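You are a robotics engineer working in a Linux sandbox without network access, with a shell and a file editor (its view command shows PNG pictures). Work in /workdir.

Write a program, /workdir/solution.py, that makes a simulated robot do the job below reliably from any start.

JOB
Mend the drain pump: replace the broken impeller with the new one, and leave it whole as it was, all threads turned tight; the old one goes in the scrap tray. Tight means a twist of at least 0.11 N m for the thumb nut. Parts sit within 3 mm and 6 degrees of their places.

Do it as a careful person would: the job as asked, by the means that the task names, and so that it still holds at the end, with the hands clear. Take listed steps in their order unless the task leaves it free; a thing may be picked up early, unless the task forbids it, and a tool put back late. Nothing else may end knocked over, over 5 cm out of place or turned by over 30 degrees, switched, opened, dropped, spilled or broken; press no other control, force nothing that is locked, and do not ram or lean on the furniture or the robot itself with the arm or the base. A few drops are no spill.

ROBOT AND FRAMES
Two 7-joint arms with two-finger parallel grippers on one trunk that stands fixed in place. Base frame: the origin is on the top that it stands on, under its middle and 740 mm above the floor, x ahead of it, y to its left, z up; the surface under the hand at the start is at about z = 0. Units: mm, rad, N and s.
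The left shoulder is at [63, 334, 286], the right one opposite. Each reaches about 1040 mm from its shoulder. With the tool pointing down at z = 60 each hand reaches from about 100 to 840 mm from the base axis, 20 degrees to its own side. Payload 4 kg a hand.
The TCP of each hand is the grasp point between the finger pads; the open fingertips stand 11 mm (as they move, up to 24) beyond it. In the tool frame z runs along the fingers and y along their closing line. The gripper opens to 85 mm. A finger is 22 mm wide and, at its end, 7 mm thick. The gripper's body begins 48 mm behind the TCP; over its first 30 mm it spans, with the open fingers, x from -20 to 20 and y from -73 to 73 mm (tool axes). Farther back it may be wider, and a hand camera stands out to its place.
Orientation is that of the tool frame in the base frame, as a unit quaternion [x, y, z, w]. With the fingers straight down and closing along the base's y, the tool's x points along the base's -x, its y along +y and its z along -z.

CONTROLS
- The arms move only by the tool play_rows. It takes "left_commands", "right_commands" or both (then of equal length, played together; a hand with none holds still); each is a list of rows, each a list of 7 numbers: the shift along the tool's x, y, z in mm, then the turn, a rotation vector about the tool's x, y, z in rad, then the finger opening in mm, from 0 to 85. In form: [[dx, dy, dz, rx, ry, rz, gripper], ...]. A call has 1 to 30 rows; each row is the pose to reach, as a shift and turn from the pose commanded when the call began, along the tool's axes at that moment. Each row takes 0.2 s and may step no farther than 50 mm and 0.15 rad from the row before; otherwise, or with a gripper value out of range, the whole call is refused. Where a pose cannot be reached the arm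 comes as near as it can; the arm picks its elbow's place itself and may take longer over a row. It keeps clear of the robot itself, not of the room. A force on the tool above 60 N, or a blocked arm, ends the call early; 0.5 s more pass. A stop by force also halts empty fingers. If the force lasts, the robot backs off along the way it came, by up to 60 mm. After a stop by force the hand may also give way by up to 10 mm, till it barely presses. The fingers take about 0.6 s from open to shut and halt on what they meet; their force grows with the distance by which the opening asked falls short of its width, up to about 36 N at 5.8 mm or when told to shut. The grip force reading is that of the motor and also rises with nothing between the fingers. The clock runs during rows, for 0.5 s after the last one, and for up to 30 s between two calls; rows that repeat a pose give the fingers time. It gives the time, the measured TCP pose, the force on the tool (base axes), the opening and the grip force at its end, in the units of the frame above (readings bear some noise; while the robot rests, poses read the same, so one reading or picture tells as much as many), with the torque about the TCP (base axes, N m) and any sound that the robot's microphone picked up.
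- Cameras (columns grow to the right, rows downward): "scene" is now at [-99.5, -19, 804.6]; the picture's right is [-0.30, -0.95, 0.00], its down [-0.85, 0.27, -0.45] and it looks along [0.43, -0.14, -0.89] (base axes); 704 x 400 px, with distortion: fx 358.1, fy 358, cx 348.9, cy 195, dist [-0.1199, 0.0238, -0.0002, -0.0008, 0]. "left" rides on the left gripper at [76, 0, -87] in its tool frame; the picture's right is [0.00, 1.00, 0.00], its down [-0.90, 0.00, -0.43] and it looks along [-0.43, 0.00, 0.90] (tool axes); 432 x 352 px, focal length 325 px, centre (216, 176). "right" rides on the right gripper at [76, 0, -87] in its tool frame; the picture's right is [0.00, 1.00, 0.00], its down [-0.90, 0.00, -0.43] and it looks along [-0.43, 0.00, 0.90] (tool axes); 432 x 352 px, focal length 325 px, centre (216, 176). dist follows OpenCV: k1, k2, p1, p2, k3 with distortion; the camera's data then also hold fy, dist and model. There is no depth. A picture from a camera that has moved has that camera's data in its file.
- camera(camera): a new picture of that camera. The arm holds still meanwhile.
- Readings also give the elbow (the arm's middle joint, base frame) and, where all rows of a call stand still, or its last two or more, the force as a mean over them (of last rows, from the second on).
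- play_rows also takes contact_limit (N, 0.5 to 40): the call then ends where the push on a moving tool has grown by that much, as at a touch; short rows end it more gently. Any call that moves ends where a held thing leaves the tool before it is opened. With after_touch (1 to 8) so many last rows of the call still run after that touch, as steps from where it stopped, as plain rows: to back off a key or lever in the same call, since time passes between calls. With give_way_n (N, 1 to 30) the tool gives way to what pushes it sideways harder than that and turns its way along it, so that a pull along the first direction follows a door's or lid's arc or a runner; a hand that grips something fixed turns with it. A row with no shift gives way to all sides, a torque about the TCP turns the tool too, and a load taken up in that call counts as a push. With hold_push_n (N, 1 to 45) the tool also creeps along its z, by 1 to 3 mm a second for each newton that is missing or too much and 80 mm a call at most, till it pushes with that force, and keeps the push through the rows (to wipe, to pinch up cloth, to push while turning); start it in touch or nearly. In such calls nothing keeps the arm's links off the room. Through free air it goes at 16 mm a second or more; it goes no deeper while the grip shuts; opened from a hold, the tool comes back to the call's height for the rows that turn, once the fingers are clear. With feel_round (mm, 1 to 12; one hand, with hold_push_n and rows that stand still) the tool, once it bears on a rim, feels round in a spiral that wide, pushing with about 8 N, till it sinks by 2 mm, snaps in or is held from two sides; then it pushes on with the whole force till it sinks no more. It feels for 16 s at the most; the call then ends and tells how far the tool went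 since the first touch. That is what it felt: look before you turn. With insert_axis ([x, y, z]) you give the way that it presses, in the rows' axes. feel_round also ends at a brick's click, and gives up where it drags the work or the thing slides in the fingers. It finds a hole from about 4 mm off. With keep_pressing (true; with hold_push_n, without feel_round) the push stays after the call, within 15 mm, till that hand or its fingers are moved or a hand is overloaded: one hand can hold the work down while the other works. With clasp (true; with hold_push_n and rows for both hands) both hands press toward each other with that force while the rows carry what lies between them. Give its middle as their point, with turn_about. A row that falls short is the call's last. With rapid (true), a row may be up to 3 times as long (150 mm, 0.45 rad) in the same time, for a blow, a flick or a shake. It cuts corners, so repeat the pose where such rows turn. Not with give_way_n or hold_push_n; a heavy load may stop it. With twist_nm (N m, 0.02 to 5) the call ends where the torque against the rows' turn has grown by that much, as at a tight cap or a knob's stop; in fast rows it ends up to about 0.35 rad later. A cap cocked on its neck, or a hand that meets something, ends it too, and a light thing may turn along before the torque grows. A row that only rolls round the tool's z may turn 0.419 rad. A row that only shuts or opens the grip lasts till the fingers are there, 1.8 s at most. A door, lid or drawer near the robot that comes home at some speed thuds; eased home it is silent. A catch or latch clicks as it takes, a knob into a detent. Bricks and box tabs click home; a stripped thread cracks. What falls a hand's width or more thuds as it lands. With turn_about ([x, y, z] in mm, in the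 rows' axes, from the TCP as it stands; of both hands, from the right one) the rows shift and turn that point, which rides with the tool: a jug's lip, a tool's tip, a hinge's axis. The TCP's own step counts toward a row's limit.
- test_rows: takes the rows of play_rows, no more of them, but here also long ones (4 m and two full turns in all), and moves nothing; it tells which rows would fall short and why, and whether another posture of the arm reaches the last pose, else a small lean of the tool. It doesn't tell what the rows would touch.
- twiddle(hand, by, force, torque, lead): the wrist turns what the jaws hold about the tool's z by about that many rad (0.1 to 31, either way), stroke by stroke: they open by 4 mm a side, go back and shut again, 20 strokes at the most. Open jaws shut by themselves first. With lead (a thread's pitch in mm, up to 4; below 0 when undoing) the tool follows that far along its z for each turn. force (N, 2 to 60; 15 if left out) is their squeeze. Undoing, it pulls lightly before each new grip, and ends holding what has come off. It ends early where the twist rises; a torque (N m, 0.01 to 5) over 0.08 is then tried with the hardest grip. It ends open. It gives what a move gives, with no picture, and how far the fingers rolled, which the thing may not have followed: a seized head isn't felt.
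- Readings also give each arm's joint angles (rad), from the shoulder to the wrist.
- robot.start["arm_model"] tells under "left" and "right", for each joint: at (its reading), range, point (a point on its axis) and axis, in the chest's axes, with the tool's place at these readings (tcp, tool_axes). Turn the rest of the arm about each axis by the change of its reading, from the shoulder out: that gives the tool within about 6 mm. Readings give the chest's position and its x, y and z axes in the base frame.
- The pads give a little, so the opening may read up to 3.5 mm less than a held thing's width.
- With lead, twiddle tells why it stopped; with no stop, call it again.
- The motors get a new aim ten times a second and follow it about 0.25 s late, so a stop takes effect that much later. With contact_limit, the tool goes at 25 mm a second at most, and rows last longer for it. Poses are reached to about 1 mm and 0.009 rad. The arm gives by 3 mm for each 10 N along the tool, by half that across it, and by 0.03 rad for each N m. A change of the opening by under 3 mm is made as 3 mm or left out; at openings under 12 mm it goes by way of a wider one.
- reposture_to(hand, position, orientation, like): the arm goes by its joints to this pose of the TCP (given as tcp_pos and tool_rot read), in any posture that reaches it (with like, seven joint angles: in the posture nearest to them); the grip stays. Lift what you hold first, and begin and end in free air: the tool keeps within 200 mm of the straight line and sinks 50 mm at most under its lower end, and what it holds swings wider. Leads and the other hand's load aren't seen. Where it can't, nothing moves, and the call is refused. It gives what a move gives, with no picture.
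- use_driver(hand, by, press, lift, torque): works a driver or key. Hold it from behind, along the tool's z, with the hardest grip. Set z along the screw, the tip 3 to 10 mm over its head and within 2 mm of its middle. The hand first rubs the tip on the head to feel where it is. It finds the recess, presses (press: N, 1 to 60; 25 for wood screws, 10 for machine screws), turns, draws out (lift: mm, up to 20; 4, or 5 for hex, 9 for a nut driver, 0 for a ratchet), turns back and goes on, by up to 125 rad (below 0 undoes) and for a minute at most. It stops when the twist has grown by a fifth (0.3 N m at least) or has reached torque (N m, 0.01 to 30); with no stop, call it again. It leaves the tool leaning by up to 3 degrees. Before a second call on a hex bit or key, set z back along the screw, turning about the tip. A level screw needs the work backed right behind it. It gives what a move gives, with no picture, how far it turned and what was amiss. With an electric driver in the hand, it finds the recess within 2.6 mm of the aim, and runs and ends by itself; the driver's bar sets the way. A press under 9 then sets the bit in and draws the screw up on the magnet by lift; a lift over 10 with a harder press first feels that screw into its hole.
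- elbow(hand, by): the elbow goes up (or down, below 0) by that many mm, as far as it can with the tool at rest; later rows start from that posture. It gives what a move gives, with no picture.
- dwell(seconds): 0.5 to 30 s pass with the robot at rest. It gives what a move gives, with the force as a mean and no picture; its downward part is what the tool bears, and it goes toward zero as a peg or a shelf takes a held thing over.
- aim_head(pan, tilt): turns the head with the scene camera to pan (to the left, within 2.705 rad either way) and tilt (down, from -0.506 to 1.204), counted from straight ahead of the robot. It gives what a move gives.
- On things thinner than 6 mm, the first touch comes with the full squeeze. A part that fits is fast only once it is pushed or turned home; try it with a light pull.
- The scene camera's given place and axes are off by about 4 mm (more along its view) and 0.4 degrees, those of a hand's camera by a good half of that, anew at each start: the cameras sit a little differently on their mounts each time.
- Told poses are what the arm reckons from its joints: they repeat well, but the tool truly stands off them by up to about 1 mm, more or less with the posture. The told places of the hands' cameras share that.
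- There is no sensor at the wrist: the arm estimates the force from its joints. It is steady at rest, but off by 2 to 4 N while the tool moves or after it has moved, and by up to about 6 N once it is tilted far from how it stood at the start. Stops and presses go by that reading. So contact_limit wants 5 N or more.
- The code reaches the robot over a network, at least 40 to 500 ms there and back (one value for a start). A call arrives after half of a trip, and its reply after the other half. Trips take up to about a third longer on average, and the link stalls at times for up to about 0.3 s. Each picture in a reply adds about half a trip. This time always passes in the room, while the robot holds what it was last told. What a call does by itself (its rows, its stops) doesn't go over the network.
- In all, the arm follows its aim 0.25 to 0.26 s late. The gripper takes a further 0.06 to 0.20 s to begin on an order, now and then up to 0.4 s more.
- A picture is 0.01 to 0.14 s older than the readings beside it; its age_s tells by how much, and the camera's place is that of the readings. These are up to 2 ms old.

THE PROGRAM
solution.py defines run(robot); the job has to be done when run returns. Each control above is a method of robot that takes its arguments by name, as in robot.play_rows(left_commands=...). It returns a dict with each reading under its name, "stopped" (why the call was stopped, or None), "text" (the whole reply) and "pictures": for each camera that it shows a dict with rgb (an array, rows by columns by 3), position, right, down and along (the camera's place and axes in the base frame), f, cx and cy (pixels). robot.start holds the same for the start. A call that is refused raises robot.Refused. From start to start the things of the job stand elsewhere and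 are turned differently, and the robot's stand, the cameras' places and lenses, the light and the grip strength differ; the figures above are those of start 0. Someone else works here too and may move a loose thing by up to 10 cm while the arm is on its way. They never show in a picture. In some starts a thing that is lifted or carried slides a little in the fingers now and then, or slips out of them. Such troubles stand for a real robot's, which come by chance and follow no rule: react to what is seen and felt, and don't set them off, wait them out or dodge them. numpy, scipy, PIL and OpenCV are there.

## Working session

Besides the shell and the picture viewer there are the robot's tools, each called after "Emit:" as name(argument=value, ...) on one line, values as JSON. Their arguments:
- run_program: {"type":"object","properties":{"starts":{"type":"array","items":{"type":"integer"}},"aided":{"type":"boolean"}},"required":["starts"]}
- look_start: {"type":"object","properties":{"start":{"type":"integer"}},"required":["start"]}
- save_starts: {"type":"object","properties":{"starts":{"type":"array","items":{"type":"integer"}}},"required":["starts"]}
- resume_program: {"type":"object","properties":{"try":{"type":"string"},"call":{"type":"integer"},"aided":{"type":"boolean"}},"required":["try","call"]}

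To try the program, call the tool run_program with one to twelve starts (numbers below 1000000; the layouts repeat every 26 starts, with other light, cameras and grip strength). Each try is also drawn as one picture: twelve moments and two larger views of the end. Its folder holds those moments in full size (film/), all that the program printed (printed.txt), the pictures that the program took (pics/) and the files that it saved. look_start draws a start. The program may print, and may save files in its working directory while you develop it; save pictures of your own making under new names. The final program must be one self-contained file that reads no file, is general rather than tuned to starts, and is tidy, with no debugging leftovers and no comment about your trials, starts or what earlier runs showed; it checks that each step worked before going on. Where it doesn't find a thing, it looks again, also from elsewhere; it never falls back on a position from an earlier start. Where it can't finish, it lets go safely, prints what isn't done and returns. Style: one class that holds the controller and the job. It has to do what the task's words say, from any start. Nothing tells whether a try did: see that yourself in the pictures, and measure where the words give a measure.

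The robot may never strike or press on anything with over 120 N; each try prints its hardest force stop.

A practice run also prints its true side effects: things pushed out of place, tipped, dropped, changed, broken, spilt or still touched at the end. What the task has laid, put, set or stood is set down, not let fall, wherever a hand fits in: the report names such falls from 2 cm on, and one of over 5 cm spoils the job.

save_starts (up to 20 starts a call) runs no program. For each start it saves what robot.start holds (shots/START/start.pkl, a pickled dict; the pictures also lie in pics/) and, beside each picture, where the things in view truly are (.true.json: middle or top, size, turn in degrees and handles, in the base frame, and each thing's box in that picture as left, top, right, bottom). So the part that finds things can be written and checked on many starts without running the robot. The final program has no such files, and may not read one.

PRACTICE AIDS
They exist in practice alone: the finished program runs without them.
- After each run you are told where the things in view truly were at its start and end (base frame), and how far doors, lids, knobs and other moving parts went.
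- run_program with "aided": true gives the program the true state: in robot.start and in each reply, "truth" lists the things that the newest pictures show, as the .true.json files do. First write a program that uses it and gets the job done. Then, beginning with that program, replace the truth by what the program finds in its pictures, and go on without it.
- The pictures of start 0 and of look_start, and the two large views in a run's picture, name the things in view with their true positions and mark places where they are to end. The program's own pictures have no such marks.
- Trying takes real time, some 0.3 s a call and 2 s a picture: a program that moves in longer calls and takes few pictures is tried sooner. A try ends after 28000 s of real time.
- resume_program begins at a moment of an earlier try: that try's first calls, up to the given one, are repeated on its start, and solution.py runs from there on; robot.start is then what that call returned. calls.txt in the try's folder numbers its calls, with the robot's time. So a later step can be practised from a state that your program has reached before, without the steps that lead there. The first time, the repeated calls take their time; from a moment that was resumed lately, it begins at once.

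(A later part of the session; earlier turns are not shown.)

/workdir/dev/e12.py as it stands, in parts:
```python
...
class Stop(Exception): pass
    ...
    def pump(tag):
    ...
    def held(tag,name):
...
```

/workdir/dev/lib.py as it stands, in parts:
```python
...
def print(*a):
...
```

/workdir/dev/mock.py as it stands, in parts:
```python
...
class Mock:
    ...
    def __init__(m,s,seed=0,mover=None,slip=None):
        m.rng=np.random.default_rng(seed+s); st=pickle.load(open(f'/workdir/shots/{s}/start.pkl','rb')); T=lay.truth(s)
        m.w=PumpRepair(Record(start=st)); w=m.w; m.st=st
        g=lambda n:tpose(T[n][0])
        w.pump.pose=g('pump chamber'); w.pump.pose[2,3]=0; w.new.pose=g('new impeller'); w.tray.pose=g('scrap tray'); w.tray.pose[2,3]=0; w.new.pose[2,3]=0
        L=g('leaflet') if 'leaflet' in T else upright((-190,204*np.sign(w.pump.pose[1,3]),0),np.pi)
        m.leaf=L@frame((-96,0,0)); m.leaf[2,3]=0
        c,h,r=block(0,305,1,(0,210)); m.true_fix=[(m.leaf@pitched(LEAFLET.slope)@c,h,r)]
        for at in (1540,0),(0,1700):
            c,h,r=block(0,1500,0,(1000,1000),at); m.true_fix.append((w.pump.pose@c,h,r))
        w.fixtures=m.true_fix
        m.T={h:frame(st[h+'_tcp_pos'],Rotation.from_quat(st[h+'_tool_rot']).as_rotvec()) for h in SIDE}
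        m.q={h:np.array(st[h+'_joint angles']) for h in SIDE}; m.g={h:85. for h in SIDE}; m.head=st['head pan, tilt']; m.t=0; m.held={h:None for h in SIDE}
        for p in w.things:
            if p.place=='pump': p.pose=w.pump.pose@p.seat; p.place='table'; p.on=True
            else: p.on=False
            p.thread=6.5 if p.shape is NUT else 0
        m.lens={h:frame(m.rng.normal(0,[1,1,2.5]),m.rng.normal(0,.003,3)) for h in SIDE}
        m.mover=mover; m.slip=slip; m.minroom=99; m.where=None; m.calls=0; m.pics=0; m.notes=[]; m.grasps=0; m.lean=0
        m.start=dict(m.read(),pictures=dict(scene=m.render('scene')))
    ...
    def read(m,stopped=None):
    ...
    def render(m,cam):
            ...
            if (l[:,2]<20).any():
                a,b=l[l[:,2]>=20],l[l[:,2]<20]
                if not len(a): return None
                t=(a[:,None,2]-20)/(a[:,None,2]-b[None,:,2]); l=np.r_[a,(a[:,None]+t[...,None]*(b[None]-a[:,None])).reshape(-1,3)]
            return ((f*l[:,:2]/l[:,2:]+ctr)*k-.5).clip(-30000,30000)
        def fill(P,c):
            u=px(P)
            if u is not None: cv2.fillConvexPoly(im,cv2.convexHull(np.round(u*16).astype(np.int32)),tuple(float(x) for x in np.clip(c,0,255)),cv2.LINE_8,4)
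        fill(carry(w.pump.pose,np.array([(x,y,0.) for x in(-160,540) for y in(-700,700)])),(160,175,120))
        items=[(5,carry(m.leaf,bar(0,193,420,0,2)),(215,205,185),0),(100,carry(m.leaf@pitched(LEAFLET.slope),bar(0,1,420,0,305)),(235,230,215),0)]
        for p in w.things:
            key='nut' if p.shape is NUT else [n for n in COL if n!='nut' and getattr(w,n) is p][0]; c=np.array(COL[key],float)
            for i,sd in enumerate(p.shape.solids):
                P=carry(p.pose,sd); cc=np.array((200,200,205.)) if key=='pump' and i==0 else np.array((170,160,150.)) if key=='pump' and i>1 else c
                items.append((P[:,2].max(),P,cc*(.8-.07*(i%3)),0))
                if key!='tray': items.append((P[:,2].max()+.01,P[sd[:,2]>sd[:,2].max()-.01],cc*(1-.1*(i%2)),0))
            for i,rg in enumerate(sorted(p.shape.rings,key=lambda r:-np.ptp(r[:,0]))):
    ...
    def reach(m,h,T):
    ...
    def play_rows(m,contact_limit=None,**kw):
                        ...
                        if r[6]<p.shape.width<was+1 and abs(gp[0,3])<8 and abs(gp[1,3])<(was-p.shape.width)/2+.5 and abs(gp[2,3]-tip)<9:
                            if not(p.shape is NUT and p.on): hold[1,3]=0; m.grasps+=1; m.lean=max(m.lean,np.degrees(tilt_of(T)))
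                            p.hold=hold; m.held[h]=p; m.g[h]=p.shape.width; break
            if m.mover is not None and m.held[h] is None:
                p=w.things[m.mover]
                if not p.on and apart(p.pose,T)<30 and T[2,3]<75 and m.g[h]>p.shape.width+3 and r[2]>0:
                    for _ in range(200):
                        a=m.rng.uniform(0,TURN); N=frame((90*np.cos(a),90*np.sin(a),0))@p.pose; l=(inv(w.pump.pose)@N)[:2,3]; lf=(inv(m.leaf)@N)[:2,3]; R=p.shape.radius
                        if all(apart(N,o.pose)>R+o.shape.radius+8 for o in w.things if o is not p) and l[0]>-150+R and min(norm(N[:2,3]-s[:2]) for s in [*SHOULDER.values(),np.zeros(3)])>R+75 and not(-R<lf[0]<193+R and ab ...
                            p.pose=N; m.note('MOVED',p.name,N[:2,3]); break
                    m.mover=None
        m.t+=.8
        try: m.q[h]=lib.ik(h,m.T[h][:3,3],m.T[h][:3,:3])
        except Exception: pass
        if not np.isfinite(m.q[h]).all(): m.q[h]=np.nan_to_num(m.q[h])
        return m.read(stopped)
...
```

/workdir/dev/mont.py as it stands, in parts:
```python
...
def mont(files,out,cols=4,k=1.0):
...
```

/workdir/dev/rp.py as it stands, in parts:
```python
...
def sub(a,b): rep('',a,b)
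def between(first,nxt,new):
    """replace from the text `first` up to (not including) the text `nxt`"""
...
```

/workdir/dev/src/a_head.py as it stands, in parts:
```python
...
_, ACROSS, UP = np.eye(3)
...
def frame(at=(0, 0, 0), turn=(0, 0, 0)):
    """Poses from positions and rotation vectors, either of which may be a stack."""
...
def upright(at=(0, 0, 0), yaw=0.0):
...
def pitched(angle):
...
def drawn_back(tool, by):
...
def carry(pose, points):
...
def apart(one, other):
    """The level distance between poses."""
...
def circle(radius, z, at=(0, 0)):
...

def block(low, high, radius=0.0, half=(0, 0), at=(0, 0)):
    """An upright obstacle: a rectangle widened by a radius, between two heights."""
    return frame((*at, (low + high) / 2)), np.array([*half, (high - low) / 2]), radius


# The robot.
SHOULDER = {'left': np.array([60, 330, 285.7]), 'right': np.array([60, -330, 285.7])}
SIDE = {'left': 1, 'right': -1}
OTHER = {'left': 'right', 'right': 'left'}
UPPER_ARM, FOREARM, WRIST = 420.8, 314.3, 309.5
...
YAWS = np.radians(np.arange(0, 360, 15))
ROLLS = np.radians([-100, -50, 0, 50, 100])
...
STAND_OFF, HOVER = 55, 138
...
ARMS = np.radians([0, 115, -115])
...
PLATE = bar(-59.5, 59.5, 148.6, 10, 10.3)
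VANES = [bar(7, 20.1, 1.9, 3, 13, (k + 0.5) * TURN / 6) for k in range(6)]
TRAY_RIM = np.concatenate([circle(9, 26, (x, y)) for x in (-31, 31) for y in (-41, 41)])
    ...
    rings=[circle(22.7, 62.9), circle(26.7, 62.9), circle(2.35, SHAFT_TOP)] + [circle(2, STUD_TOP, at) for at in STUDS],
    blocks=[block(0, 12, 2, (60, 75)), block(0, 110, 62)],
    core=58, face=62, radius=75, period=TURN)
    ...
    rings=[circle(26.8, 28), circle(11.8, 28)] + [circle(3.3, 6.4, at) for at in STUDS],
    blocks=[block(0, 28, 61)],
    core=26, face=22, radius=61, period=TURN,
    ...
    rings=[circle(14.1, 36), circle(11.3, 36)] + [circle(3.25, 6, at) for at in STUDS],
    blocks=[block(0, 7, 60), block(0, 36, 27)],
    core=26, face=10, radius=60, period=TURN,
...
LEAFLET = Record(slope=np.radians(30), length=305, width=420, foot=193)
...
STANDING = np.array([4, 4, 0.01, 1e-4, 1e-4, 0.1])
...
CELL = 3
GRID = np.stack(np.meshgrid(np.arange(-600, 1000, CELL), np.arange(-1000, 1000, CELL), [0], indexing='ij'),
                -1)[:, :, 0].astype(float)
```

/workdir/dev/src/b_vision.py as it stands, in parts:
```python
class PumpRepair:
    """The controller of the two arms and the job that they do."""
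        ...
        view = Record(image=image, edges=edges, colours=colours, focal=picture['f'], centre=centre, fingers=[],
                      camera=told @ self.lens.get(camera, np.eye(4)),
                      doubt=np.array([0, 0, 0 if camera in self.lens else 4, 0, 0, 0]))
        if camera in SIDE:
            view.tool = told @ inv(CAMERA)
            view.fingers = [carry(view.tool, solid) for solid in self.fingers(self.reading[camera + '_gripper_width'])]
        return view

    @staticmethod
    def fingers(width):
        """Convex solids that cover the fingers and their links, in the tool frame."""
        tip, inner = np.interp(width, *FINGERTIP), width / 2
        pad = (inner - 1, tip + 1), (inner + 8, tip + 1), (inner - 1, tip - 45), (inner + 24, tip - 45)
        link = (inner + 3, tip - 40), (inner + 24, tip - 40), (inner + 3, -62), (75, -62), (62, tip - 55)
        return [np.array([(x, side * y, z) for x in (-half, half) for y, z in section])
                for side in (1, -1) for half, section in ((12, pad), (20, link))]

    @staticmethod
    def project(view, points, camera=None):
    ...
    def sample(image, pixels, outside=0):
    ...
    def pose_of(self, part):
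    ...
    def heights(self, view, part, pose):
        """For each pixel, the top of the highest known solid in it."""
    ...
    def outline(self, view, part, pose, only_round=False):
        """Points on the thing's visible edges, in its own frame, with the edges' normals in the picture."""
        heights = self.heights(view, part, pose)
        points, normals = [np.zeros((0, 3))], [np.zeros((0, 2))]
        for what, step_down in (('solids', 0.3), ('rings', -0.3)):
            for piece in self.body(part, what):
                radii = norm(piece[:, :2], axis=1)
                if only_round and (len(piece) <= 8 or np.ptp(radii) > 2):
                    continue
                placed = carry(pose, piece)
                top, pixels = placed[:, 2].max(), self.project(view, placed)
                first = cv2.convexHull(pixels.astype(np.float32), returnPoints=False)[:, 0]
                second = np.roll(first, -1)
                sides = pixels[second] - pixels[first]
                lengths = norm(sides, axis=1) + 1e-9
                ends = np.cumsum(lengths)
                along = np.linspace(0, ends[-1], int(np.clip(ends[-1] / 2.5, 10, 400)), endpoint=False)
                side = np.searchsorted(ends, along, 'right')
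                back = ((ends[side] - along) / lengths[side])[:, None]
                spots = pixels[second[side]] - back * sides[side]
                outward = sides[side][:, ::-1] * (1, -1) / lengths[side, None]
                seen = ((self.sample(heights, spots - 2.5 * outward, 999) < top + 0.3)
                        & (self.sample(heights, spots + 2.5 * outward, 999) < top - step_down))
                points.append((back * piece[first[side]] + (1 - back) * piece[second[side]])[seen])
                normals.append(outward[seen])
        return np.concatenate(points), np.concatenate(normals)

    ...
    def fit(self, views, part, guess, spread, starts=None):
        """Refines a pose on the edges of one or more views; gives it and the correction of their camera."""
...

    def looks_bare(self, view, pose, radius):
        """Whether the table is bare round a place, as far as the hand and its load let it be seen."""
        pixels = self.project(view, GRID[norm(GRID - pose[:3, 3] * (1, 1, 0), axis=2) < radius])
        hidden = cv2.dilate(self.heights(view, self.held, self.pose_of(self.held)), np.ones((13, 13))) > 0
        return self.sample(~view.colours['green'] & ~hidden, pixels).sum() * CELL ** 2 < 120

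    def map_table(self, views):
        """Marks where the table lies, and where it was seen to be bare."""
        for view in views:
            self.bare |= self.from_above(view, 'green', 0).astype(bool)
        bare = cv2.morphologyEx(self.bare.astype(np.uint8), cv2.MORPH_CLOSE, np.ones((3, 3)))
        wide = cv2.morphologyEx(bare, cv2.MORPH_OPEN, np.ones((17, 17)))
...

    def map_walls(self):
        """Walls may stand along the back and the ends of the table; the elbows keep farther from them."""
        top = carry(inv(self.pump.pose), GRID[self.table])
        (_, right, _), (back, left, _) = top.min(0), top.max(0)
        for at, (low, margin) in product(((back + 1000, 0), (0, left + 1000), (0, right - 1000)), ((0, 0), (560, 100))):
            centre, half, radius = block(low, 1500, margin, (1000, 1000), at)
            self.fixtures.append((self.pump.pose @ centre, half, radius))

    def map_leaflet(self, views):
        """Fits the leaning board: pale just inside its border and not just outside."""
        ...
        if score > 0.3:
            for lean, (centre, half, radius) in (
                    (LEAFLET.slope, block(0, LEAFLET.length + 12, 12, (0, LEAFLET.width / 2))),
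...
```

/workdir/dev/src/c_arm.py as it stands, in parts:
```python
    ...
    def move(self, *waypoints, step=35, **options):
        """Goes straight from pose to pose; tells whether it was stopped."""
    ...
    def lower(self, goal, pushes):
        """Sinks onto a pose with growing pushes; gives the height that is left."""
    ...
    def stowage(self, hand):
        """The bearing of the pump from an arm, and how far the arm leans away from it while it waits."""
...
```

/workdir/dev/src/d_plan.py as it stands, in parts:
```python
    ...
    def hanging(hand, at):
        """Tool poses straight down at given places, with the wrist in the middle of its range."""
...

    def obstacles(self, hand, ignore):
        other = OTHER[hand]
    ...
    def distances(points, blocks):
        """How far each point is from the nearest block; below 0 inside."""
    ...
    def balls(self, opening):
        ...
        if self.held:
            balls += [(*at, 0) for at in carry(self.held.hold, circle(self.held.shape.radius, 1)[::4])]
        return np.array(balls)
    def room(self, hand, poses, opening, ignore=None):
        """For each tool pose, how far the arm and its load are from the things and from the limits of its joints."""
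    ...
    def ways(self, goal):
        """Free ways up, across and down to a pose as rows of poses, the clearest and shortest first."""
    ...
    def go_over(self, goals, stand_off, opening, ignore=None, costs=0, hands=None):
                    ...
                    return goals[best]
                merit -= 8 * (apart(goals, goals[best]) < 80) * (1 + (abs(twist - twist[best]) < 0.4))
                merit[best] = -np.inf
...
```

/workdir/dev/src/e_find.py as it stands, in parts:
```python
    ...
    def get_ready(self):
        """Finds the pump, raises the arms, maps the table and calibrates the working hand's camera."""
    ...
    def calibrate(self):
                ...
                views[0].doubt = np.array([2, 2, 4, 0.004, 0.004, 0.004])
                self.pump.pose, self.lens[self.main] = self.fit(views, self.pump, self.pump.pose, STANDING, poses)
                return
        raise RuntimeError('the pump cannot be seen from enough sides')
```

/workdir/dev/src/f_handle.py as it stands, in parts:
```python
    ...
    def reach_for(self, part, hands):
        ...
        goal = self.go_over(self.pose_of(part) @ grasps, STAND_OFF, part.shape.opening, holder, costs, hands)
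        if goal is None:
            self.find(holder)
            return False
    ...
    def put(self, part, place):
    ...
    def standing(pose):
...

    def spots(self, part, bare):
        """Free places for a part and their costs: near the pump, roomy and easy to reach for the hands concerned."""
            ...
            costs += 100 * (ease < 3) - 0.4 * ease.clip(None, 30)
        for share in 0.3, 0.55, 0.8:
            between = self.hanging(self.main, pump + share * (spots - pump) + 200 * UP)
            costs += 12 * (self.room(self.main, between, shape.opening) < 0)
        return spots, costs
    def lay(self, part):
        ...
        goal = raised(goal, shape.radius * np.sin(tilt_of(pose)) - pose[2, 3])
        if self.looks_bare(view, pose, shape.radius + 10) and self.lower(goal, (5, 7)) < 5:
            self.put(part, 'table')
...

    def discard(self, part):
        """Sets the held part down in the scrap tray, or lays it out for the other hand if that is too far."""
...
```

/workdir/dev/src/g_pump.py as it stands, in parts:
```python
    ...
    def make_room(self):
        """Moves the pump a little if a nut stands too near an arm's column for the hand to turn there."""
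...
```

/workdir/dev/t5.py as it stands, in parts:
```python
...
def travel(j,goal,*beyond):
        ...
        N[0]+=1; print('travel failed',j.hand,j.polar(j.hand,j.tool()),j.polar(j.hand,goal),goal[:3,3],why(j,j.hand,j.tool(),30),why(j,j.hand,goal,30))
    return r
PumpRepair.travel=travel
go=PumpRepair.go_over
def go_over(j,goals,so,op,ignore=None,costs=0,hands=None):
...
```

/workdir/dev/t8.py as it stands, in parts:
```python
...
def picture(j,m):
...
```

View /workdir/dev/a.png

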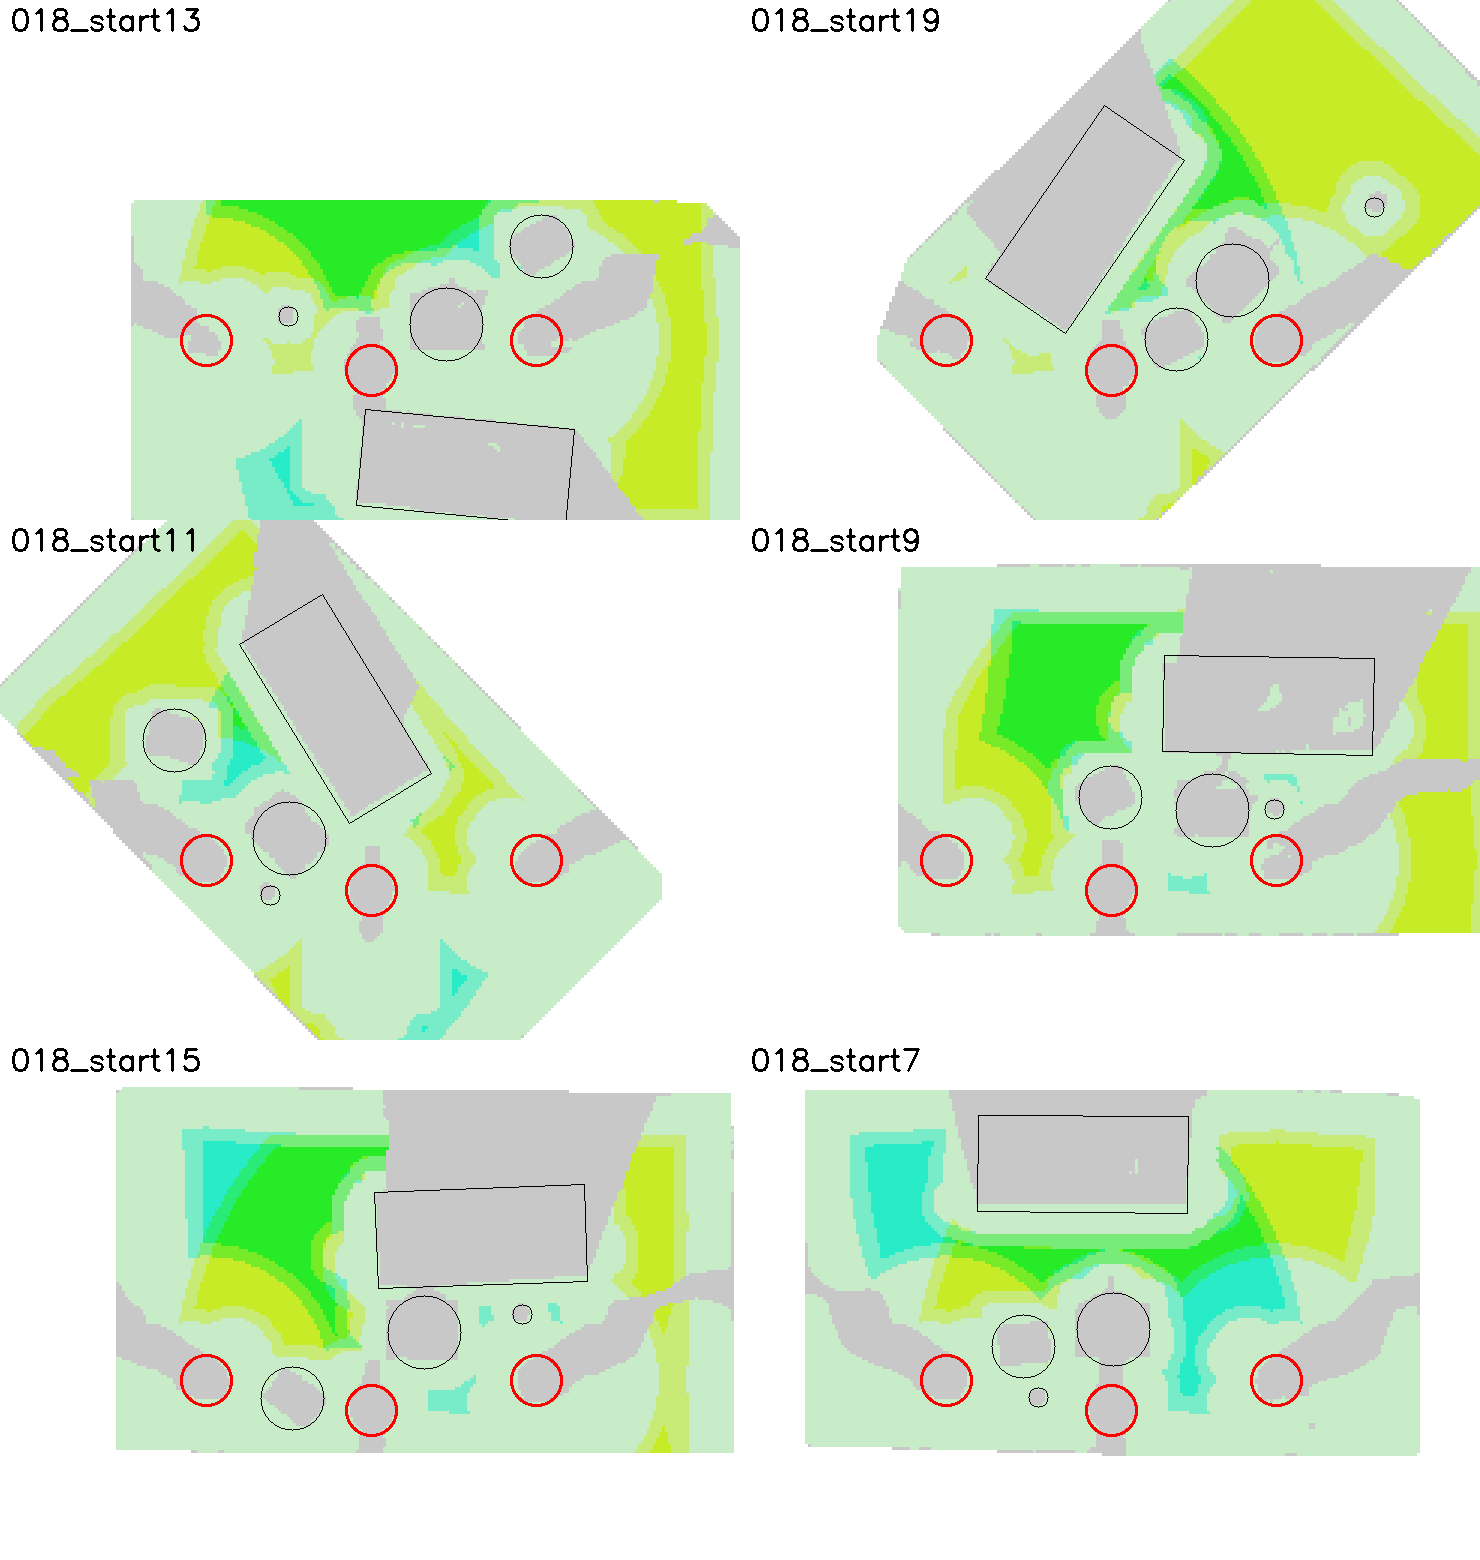

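```bash
cd /workdir/dev && python - <<'E'
from rp import sub
s=open('mock.py').read()
s=s.replace("for at in (1540,0),(0,1700):","for at in (1480,0),(0,1620),(0,-1620):").replace("for x in(-160,540) for y in(-700,700)","for x in(-245,480) for y in(-620,620)").replace("l[0]>-150+R","l[0]>-235+R and abs(l[1])<600-R and l[0]<470-R")
s=s.replace("upright((-190,204*np.sign(w.pump.pose[1,3]),0),np.pi)","upright((-195,190*np.sign(w.pump.pose[1,3]),0),np.pi)")
open('mock.py','w').write(s)
sub("""        for share in 0.3, 0.55, 0.8:""","""        for share in 0.3, 0.5, 0.7, 0.9:""")
sub("costs += 12 * (self.room(self.main, between","costs += 20 * (self.room(self.main, between")
sub("merit -= 8 * (apart(goals, goals[best]) < 80) * (1 + (abs(twist - twist[best]) < 0.4))","merit -= (apart(goals, goals[best]) < 120) * (12 + 8 * (abs(twist - twist[best]) < 0.4))")
s=open('t5.py').read()
s=s.replace("    return r\nPumpRepair.travel","""        W=j.ways(goal); print('   ways',len(W),[(len(w),[k for k,T in enumerate(w) if not j.robot.reach(j.hand,T)][:3]) for w in W])
    return r
PumpRepair.travel""")
open('t5.py','w').write(s)
E
export OMP_NUM_THREADS=1 && (python t5.py 12 19 > /tmp/o1 2>&1 & python t5.py 20 11 > /tmp/o2 2>&1; wait; cut -c1-330 /tmp/o1 /tmp/o2)
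```

```text
travel failed left [ -1.34 321.61  82.     3.33  -0.    -0.  ] [ -1.37 330.   420.     3.14   0.     0.  ] [124.58   6.38 420.  ] [92, ([0, 0, 75], 15)] [30, ([148, 1425, 1030], -34)]
   ways 0 []
Stopped: the left arm cannot make way. Not done: fitting the new impeller; fitting the pump chamber; fitting the inlet cover; making room to turn the nuts; fitting the thumb nut 3; fitting the thumb nut 2; fitting the thumb nut 1; tightening the thumb nuts; moving the pump back to its place.
12 FAIL sim 700 real 28 calls 170 pics 44 minroom 24 lean 0 ('left', array([ 107.,   67., 1118.]), 20) arcs [264, 264, 141] [] 
    use:left calibrate shift_pump:[ 0. 28.] remove:1 lay:1 remove:2 lay:2 remove:3 lay:3 remove:cove lay:cove remove:cham lay:cham remove:impe discard:impe discard:impe pick:impe use:right
The pump is mended.
19 OK sim 1446 real 43 calls 357 pics 82 minroom 53 lean 0  arcs [264, 136, 264] [] 
    use:left calibrate remove:1 lay:1 remove:2 lay:2 remove:3 lay:3 remove:cove lay:cove remove:cham lay:cham remove:impe discard:impe discard:impe pick:impe use:right pick:impe install:impe lay:impe pick:impe use:left install:impe pick:cham install:cham pick:cove install:cove pick:3 install:3 pick:2 install:2 pick:1 install:1 s
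The pump is mended.
20 OK sim 1391 real 39 calls 338 pics 80 minroom 74 lean 0  arcs [264, 264, 136] [] 
    use:right calibrate remove:1 lay:1 remove:2 lay:2 remove:3 lay:3 remove:cove lay:cove remove:cham lay:cham remove:impe discard:impe discard:impe pick:impe pick:impe install:impe pick:cham install:cham pick:cove install:cove pick:3 install:3 pick:2 install:2 pick:1 install:1 shift_pump:[-0.  0.]
travel failed right [  1.46 501.77 179.1    2.98   0.    -0.  ] [  2.44 273.87  94.99   3.05   0.    -0.  ] [-149.91 -154.09   94.99] [88] [50]
   ways 0 []
travel failed right [  1.46 501.77 179.1    2.98   0.    -0.  ] [  2.44 273.88  94.99   3.58   0.    -0.  ] [-149.87 -154.03   94.99] [88] [50]
   ways 0 []
travel failed right [  1.46 501.77 179.1    2.98   0.    -0.  ] [  2.62 387.85  94.99   3.14   0.    -0.  ] [-275.89 -136.07   94.99] [88] [33]
   ways 0 []
travel failed right [  1.46 501.77 179.1    2.98   0.    -0.  ] [  2.44 273.89  94.99   2.53   0.    -0.  ] [-149.97 -154.13   94.99] [88] [50, ([-135, 0, 425], 21)]
   ways 0 []
travel failed right [  1.46 501.77 179.1    2.98   0.    -0.  ] [  2.56 486.93  94.99   2.67   0.    -0.  ] [-347.93  -64.11   94.99] [88] [38]
   ways 0 []
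travel failed right [  1.46 501.77 179.1    2.98   0.    -0.  ] [  2.44 273.92  94.99   4.1    0.     0.  ] [-149.87 -153.97   94.99] [88] [50]
   ways 0 []
go_over failed right 3600 46.625313433058125 [-167.91 -153.91   39.99] [  2.48 288.01  39.99   4.58   0.     0.  ] [46] 30.018581554278605
Stopped: there is no free place for the inlet cover. Not done: taking off the inlet cover; taking off the pump chamber; putting the broken impeller in the scrap tray; fitting the new impeller; fitting the pump chamber; fitting the inlet cover; making room to turn the nuts; fitting the thumb nut 3; fitting the thumb nut 2; fittin
go_over failed right 3600 46.625313433058125 [-167.91 -153.91   39.99] [  2.48 288.01  39.99   4.58   0.     0.  ] [46] 30.018581554278605
11 FAIL sim 608 real 23 calls 140 pics 34 minroom 28 lean 0  arcs [264, 135, 264] [] 
    use:right calibrate remove:1 lay:1 remove:2 lay:2 remove:3 lay:3 remove:cove lay:cove lay:cove
```

```bash
cd /workdir/dev && python - <<'E'
from mont import mont
import glob
fs=[]
for s in 9,0,8,13,19,15:
    f=sorted(glob.glob(f'/workdir/runs/018_start{s}/pics/*scene.png'))[:5]; fs+= [f[1],f[4]] 
mont(fs,'/workdir/dev/a.png',4,0.66)
E
```

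```text
(no output)
```

View /workdir/dev/a.png

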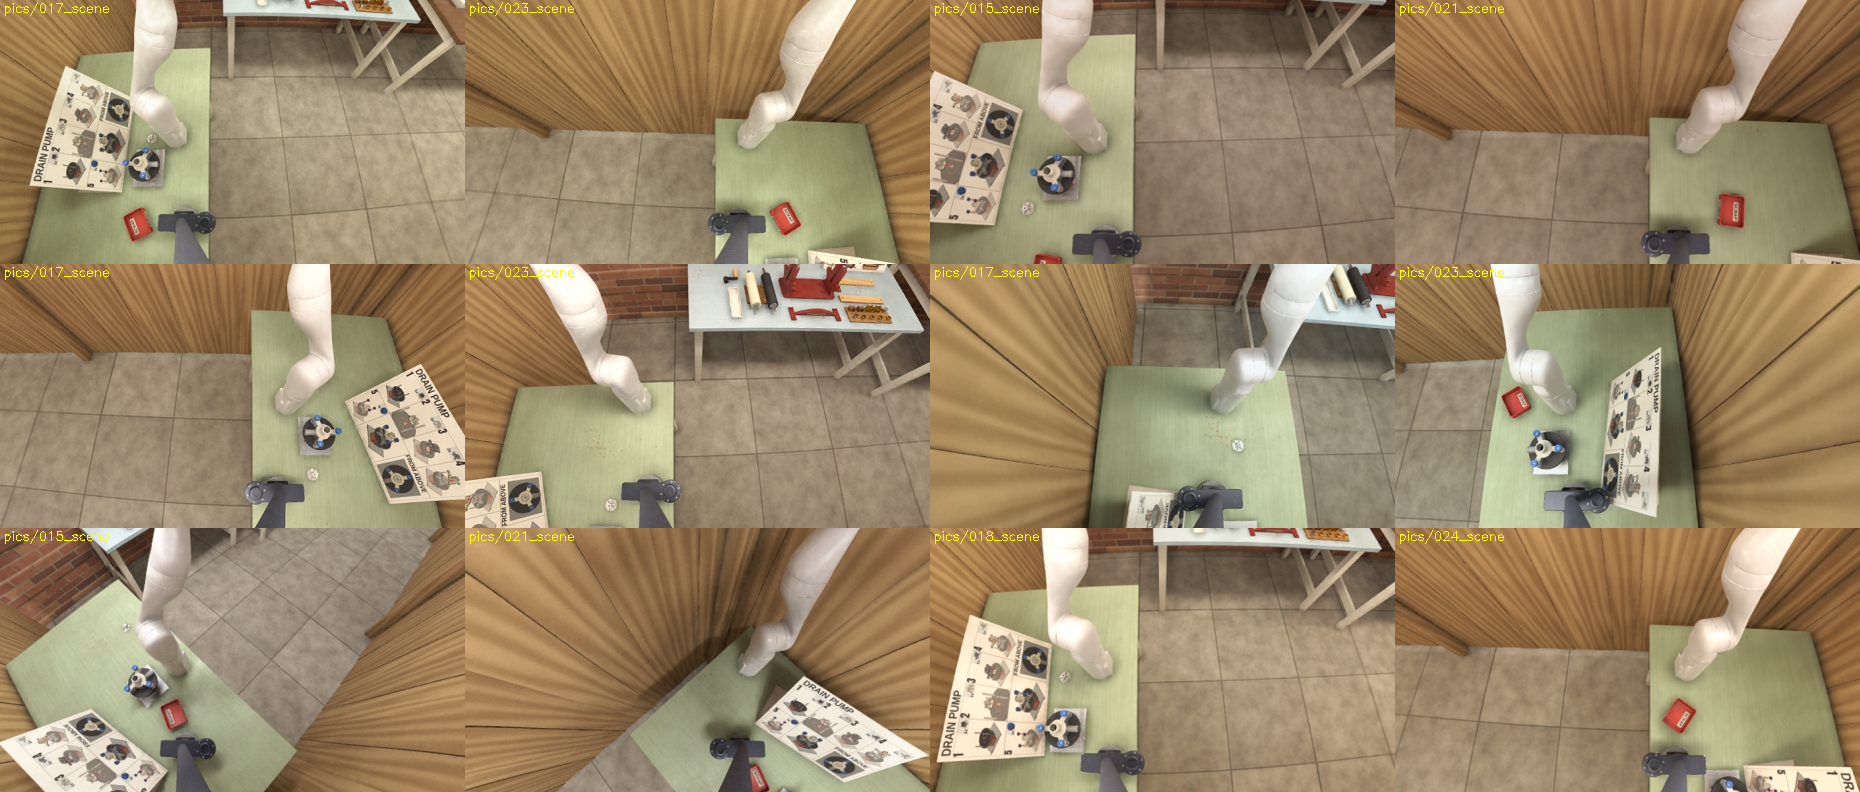

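```bash
cd /workdir/dev && python - <<'E'
from rp import *
between("    def map_walls(","    def map_leaflet(",'''    def map_walls(self):
        """Walls stand along the table's back and may stand beyond its ends; the elbows keep farther from them."""
        top = carry(inv(self.pump.pose), GRID[self.table])
        (_, right, _), (back, left, _) = top.min(0), top.max(0)
        for at in (back + 1000, 0), (0, left + 1250), (0, right - 1250):
            for centre, half, radius in block(0, 1500, 0, (1000, 1000), at), block(560, 1500, 90, (1000, 1000), at):
                self.fixtures.append((self.pump.pose @ centre, half, radius))

''')
s=open('mock.py').read()
s=s.replace("for at in (1480,0),(0,1620),(0,-1620):","for at in (1485,0),(0,1930):")
open('mock.py','w').write(s)
E
cat > t11.py <<'E'
from mock import *
from t8 import picture
ims=[]
for s in map(int,sys.argv[1:]):
    m=Mock(s); j=PumpRepair(m); j.get_ready(); j.make_room(); im=picture(j,m); im=cv2.resize(im,None,fx=2,fy=2)
    px=lambda p:(int(2*(1000.5-130-(p[1]+1000)/2)),int(2*(800-130-(p[0]+600)/2)))
    bare=j.bare.copy()
    for t in j.things:
        if t.place=='table' and t.pose is not None: bare&=norm(GRID-t.pose[:3,3],axis=2)>t.shape.radius
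    for part in j.chamber,j.cover,*j.nuts,j.new:
        sp,c=j.spots(part,bare); k=c.argmin(); print(s,part.name,sp[k],c[k].round(),(c<50).sum())
        if part is j.chamber:
            for p,x in zip(sp,c): cv2.circle(im,px(p),3,(0,0,255) if x>60 else (255,0,0) if x>15 else (0,0,0),-1)
        cv2.circle(im,px(sp[k]),part.shape.radius,(255,0,255),2); bare&=norm(GRID-sp[k],axis=2)>part.shape.radius+6
    cv2.putText(im,str(s),(270,140),0,1,(0,0,0),2); ims.append(im[100:900,250:1200])
cv2.imwrite('a.png',np.vstack([np.hstack(ims[i:i+2]) for i in range(0,len(ims),2)]))
E
python t11.py 11 19 23 25
```

```text
11 pump chamber [282. 224.   0.] -13.0 26
11 inlet cover [408. 296.   0.] 1.0 23
11 thumb nut 1 [192. 314.   0.] -18.0 64
11 thumb nut 2 [102. -82.   0.] -7.0 49
11 thumb nut 3 [192. 260.   0.] -6.0 45
11 new impeller [-150. -154.    0.] 30.0 33
19 pump chamber [ 372. -244.    0.] -17.0 69
19 inlet cover [192. -82.   0.] -13.0 23
19 thumb nut 1 [ 300. -154.    0.] -18.0 110
19 thumb nut 2 [ 300. -316.    0.] -15.0 95
19 thumb nut 3 [ 480. -208.    0.] -14.0 87
19 new impeller [ 552. -154.    0.] -11.0 46
23 pump chamber [ 426. -244.    0.] -15.0 40
23 inlet cover [-132.  170.    0.] 22.0 17
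23 thumb nut 1 [ 318. -208.    0.] -18.0 97
23 thumb nut 2 [156. -82.   0.] -18.0 82
23 thumb nut 3 [ 228. -118.    0.] -12.0 64
23 new impeller [ 534. -172.    0.] -12.0 31
25 pump chamber [-114. -136.    0.] 36.0 11
25 inlet cover [102. 116.   0.] -9.0 1
25 thumb nut 1 [354. 296.   0.] -16.0 44
25 thumb nut 2 [318. 260.   0.] -9.0 33
25 thumb nut 3 [174. 368.   0.] 13.0 29
25 new impeller [ 12. 170.   0.] 32.0 10
```

View /workdir/dev/a.png

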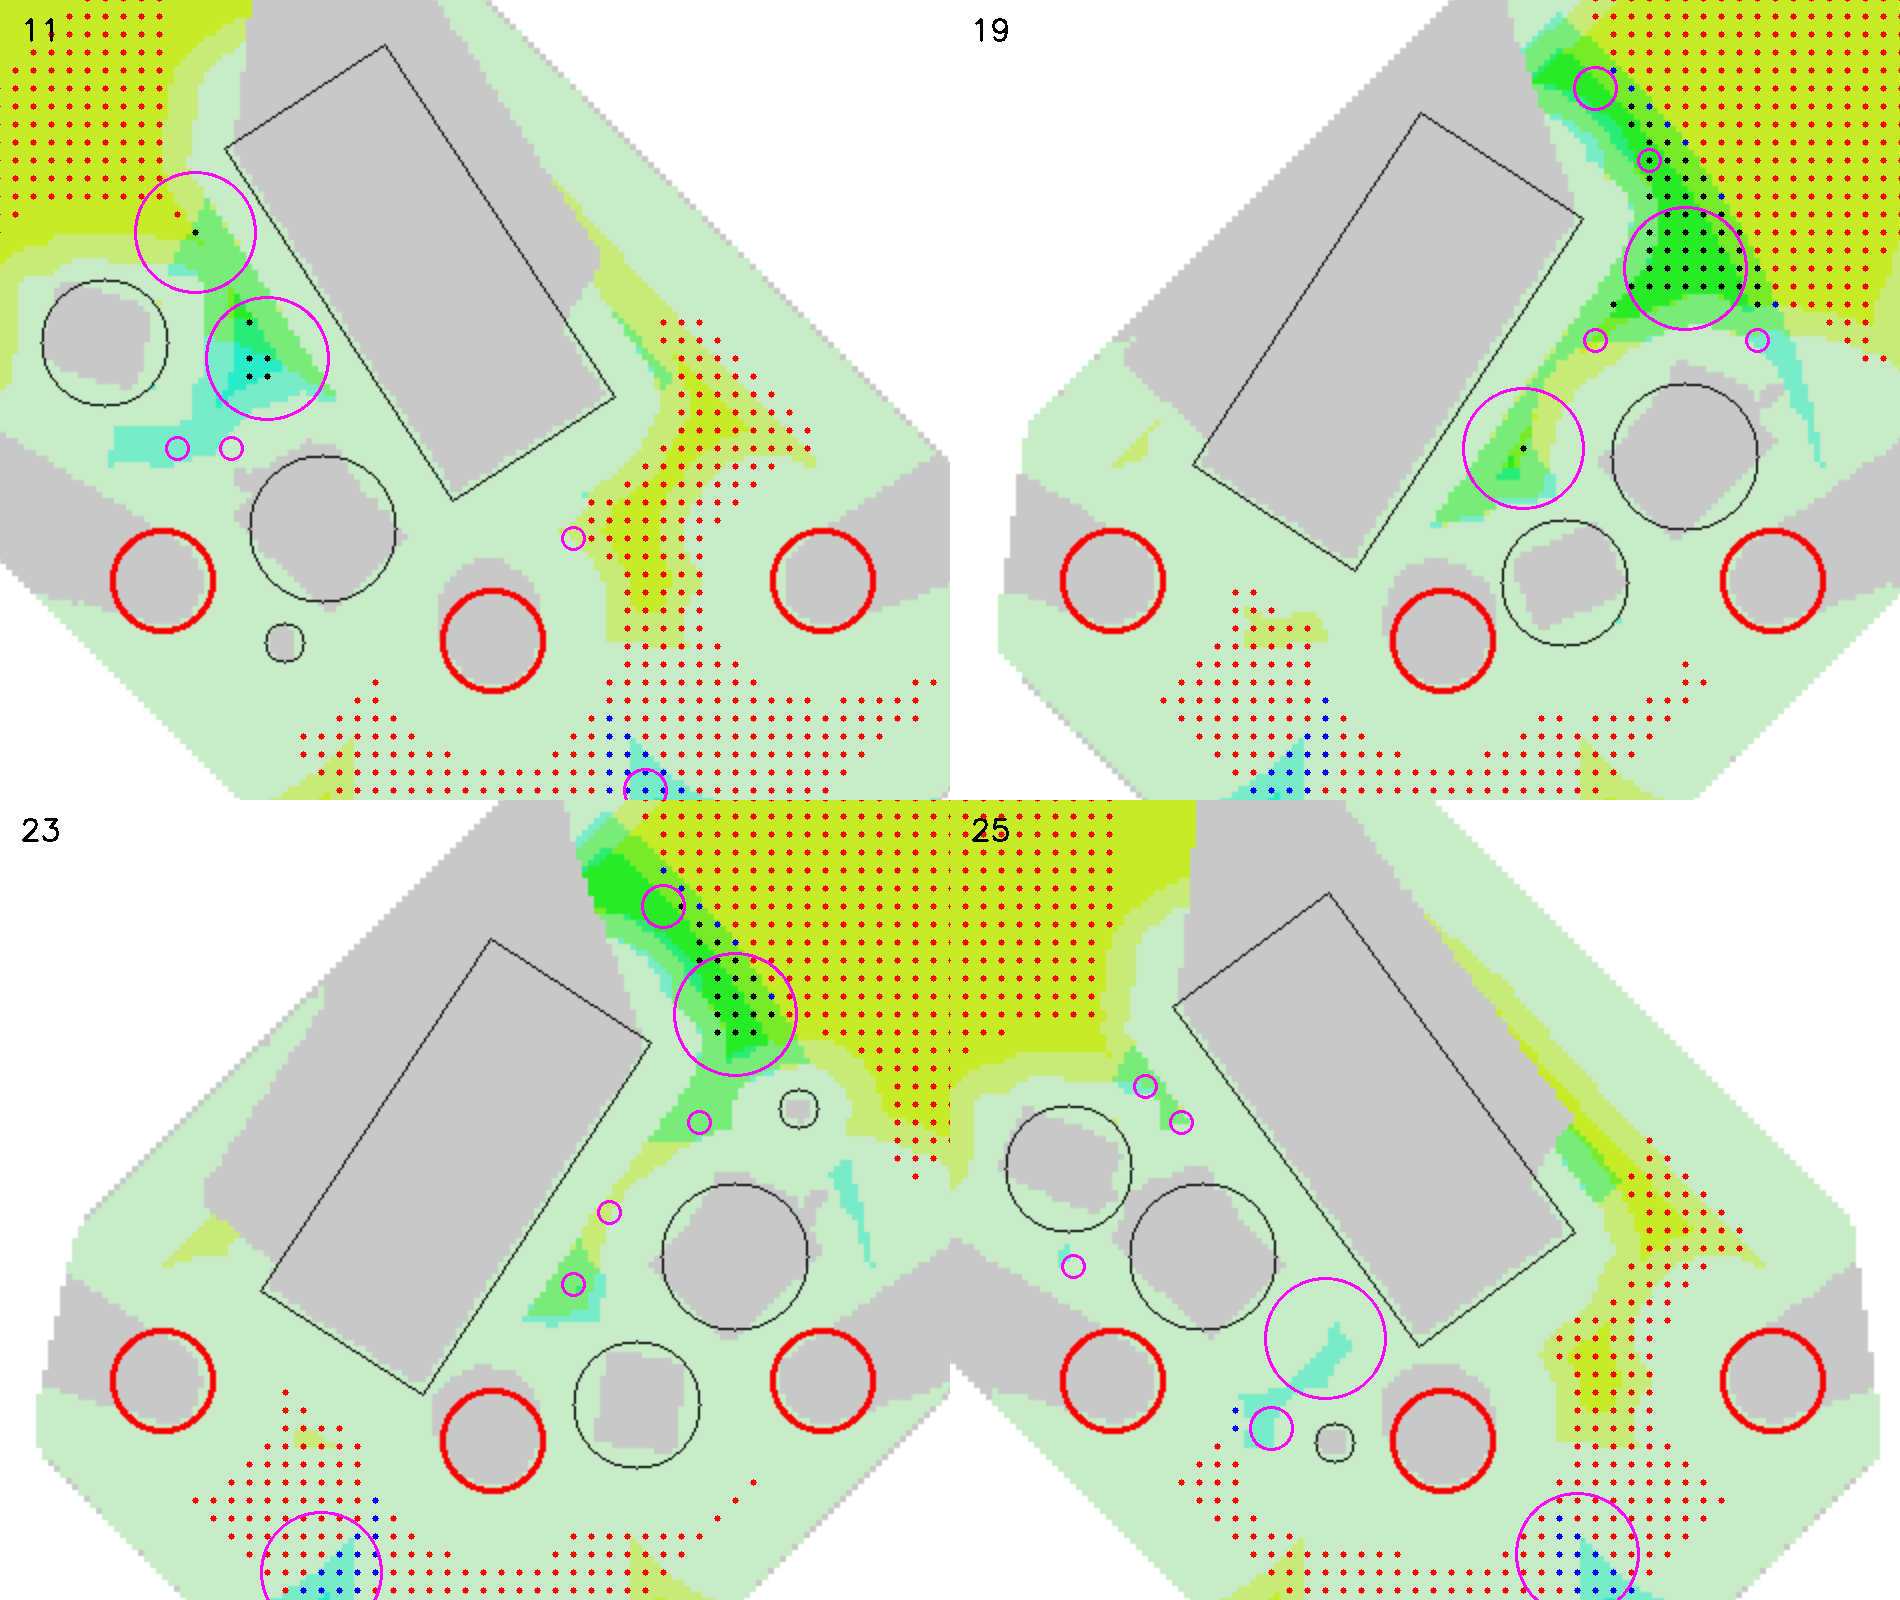

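```bash
cd /workdir/dev && python - <<'E'
from rp import *
sub('''def block(low, high, radius=0.0, half=(0, 0), at=(0, 0)):
    """An upright obstacle: a rectangle widened by a radius, between two heights."""
    return frame((*at, (low + high) / 2)), np.array([*half, (high - low) / 2]), radius
''','''def block(low, high, radius=0.0, half=(0, 0), at=(0, 0)):
    """An upright obstacle: a rectangle widened by a radius, between two heights."""
    return frame((*at, (low + high) / 2)), np.array([*half, (high - low) / 2]), radius


def placed(pose, *blocks):
    return [(pose @ centre, half, radius) for centre, half, radius in blocks]
''')
sub("                placed = carry(pose, piece)\n                top, pixels = placed[:, 2].max(), self.project(view, placed)","                corners = carry(pose, piece)\n                top, pixels = corners[:, 2].max(), self.project(view, corners)")
sub("VANES = [","LUGS = [placed(upright(yaw=yaw), block(0, 7, 9.5, (12, 0), (38, 0)))[0] for yaw in ARMS]\nVANES = [")
sub("blocks=[block(0, 28, 61)]","blocks=[block(0, 28, 27), block(0, 25, 11, (13, 0), (-38, 0)), *LUGS]")
sub("blocks=[block(0, 7, 60), block(0, 36, 27)]","blocks=[block(0, 7, 27), block(0, 36, 16), *LUGS]")
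sub('''            for centre, half, radius in block(0, 1500, 0, (1000, 1000), at), block(560, 1500, 90, (1000, 1000), at):
                self.fixtures.append((self.pump.pose @ centre, half, radius))
''','''            self.fixtures += placed(self.pump.pose, block(0, 1500, 0, (1000, 1000), at),
                                    block(560, 1500, 90, (1000, 1000), at))
''')
between("            for lean, (centre, half, radius) in (",None,'''            half = LEAFLET.foot / 2, LEAFLET.width / 2
            self.fixtures += placed(pose @ pitched(LEAFLET.slope), block(0, LEAFLET.length + 12, 12, (0, half[1])))
            self.fixtures += placed(pose, block(0, 10, 5, half, (half[0], 0)))

''')
between("    def obstacles(","    @staticmethod\n    def distances",'''    def obstacles(self, hand, ignore=None):
        other = OTHER[hand]
        bearing, lean = self.stowage(other)
        blocks = self.fixtures + placed(upright(SHOULDER[other], bearing) @ pitched(-lean), block(0, UPPER_ARM + 50, 55))
        for thing in self.things:
            skipped = thing is self.held or thing is ignore or thing.place == 'pump'
            if not skipped and thing.pose is not None:
                blocks += placed(thing.pose, *thing.shape.blocks)
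        return blocks

''')
sub("blocks=[block(0, 12, 2, (60, 75)), block(0, 110, 62)]","blocks=[block(0, 12, 2, (60, 75)), block(0, 113, 62), block(0, 127, 17)]")
sub("carry(self.held.hold, circle(self.held.shape.radius, 1)[::4])","carry(self.held.hold, np.concatenate(self.held.shape.solids)[::9])")
between("    def looks_bare(","    def map_table(",'''    def looks_bare(self, view, pose):
        """Whether the table is bare where the held part is to stand, as far as it can be seen; notes where it is not."""
        under = self.distances(GRID + UP, placed(self.standing(pose), *self.held.shape.blocks)) < 7
        hidden = cv2.dilate(self.heights(view, self.held, self.pose_of(self.held)), np.ones((13, 13))) > 0
        covered = under & self.sample(~view.colours['green'] & ~hidden, self.project(view, GRID), False)
        if covered.sum() * CELL ** 2 < 120:
            return True
        self.bare &= ~covered
        return False

''')
between("    def spots(","        if goal is None:\n            raise RuntimeError(f'there is no free",'''    def places(self, part, reserved):
        """Free poses for a part on the table, with costs: best near the pump, roomy and easy for the hands."""
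        shape, pump = part.shape, self.pump.pose[:3, 3]
        free = np.minimum(CELL * cv2.distanceTransform(np.uint8(self.bare), cv2.DIST_L2, 5),
                          self.distances(GRID + UP, self.obstacles(self.hand) + reserved))
        spots = GRID[::5, ::5][((free > shape.core + 10) & (norm(GRID - pump, axis=2) < 700))[::5, ::5]]
        costs = 0.03 * norm(spots - pump, axis=1)
        grasps = [(part.taker or self.main, frame())]
        if grasps[0][0] != self.hand:
            grasps.append((self.hand, pitched(np.arcsin(part.hold[0, 2]))))
        for hand, lean in grasps:
            tools = self.hanging(hand, spots + 25 * UP)
            ease = np.sort([self.room(hand, tools @ upright(yaw=roll) @ lean, shape.opening) for roll in ROLLS], 0)[-2]
            costs += 100 * (ease < 3) - 0.4 * ease.clip(None, 30)
        for share in 0.3, 0.5, 0.7, 0.9:
            between = self.hanging(self.main, pump + share * (spots - pump) + 200 * UP)
            costs += 20 * (self.room(self.main, between, shape.opening) < 0)
        poses = upright(spots[np.argsort(costs)[:600], None], YAWS).reshape(-1, 4, 4)
        cells = (carry(poses, np.concatenate(shape.solids)[::4]) - GRID[0, 0])[..., 1::-1] / CELL
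        margins = self.sample(free, cells).min(1)
        costs = np.repeat(np.sort(costs)[:600], len(YAWS)) - 0.5 * margins.clip(None, 30)
        best = [index for index in np.argsort(costs) if margins[index] > 10][:3000]
        if not best:
            raise RuntimeError(f'there is no free place for the {part.name}')
        return poses[best], costs[best]

    def lay(self, part):
        """Sets the held part down on bare table, keeping the best places for larger parts that are yet to come."""
        shape, reserved = part.shape, []
        for thing in self.chamber, self.cover:
            if thing.place == self.old.place == 'pump':
                best = self.places(thing, reserved)[0][0]
                reserved += [(centre, half, radius + 8) for centre, half, radius in placed(best, *thing.shape.blocks)]
        poses, costs = self.places(part, reserved)
        goal = self.go_over(poses @ inv(part.hold), STAND_OFF, shape.opening, costs=costs)
''')
between("        if self.looks_bare(view, pose","    def discard(",'''        if self.looks_bare(view, pose):
            if self.lower(goal, (5, 7)) < 5:
                self.put(part, 'table')
            else:
                self.bare &= norm(GRID - pose[:3, 3], axis=2) > shape.core
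                self.move(drawn_back(goal, STAND_OFF))

''')
sub('''                self.pump.pose, self.lens[self.main] = self.fit(views, self.pump, self.pump.pose, STANDING, poses)
''','''                self.pump.pose, self.lens[self.main] = self.fit(views, self.pump, self.pump.pose, STANDING, poses)
                self.map_table(views)
''')
s=open('t11.py').read()
a=s.index("    bare=j.bare.copy()"); b=s.index("    cv2.putText")
s=s[:a]+'''    res=[]
    for part in j.chamber,j.cover,*j.nuts,j.new:
        t=time.time(); P,c=j.places(part,res); print(s,part.name,P[0,:2,3],c[0].round(),(c<10).sum(),round(time.time()-t,1))
        if part is j.chamber:
            for p,x in list(zip(P,c))[::-1]: cv2.circle(im,px(p[:2,3]),3,(0,0,255) if x>60 else (255,0,0) if x>15 else (0,0,0),-1)
        for sd in part.shape.solids: cv2.polylines(im,[cv2.convexHull(np.int32([px(p) for p in carry(P[0],sd)]))],True,(255,0,255),2)
        res+=[(a,b,r+8) for a,b,r in placed(P[0],*part.shape.blocks)]
'''+s[b:]
open('t11.py','w').write(s)
E
python t11.py 11 19 23 25
```

```text
11 pump chamber [240. 245.] -23.0 891 0.8
11 inlet cover [375. 290.] -16.0 295 0.8
11 thumb nut 1 [195. 320.] -22.0 1002 1.0
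11 thumb nut 2 [225. 140.] -13.0 642 1.0
11 thumb nut 3 [105. -70.] -12.0 546 1.0
11 new impeller [345. 215.] -1.0 28 0.9
19 pump chamber [ 315. -310.] -23.0 2594 0.8
19 inlet cover [165. -70.] -22.0 1616 0.9
19 thumb nut 1 [ 315. -190.] -23.0 3000 1.0
19 thumb nut 2 [ 255. -115.] -22.0 3000 1.0
19 thumb nut 3 [ 375. -235.] -21.0 3000 1.0
19 new impeller [ 450. -235.] -19.0 1810 1.0
23 pump chamber [ 375. -250.] -21.0 1183 0.8
23 inlet cover [150. -85.] -22.0 477 0.9
23 thumb nut 1 [ 300. -175.] -19.0 2334 1.0
23 thumb nut 2 [ 465. -220.] -19.0 1998 1.0
23 thumb nut 3 [ 495. -160.] -17.0 1632 1.1
23 new impeller [ 570. -145.] -15.0 636 1.2
25 pump chamber [ 75. 140.] -18.0 109 0.9
25 inlet cover [360. 305.] -10.0 12 0.9
25 thumb nut 1 [ 75. -85.] -6.0 96 1.0
25 thumb nut 2 [180. 380.] 7.0 72 1.1
25 thumb nut 3 [ 15. 155.] 13.0 0 1.0
25 new impeller [-180. -160.] 29.0 0 0.9
```

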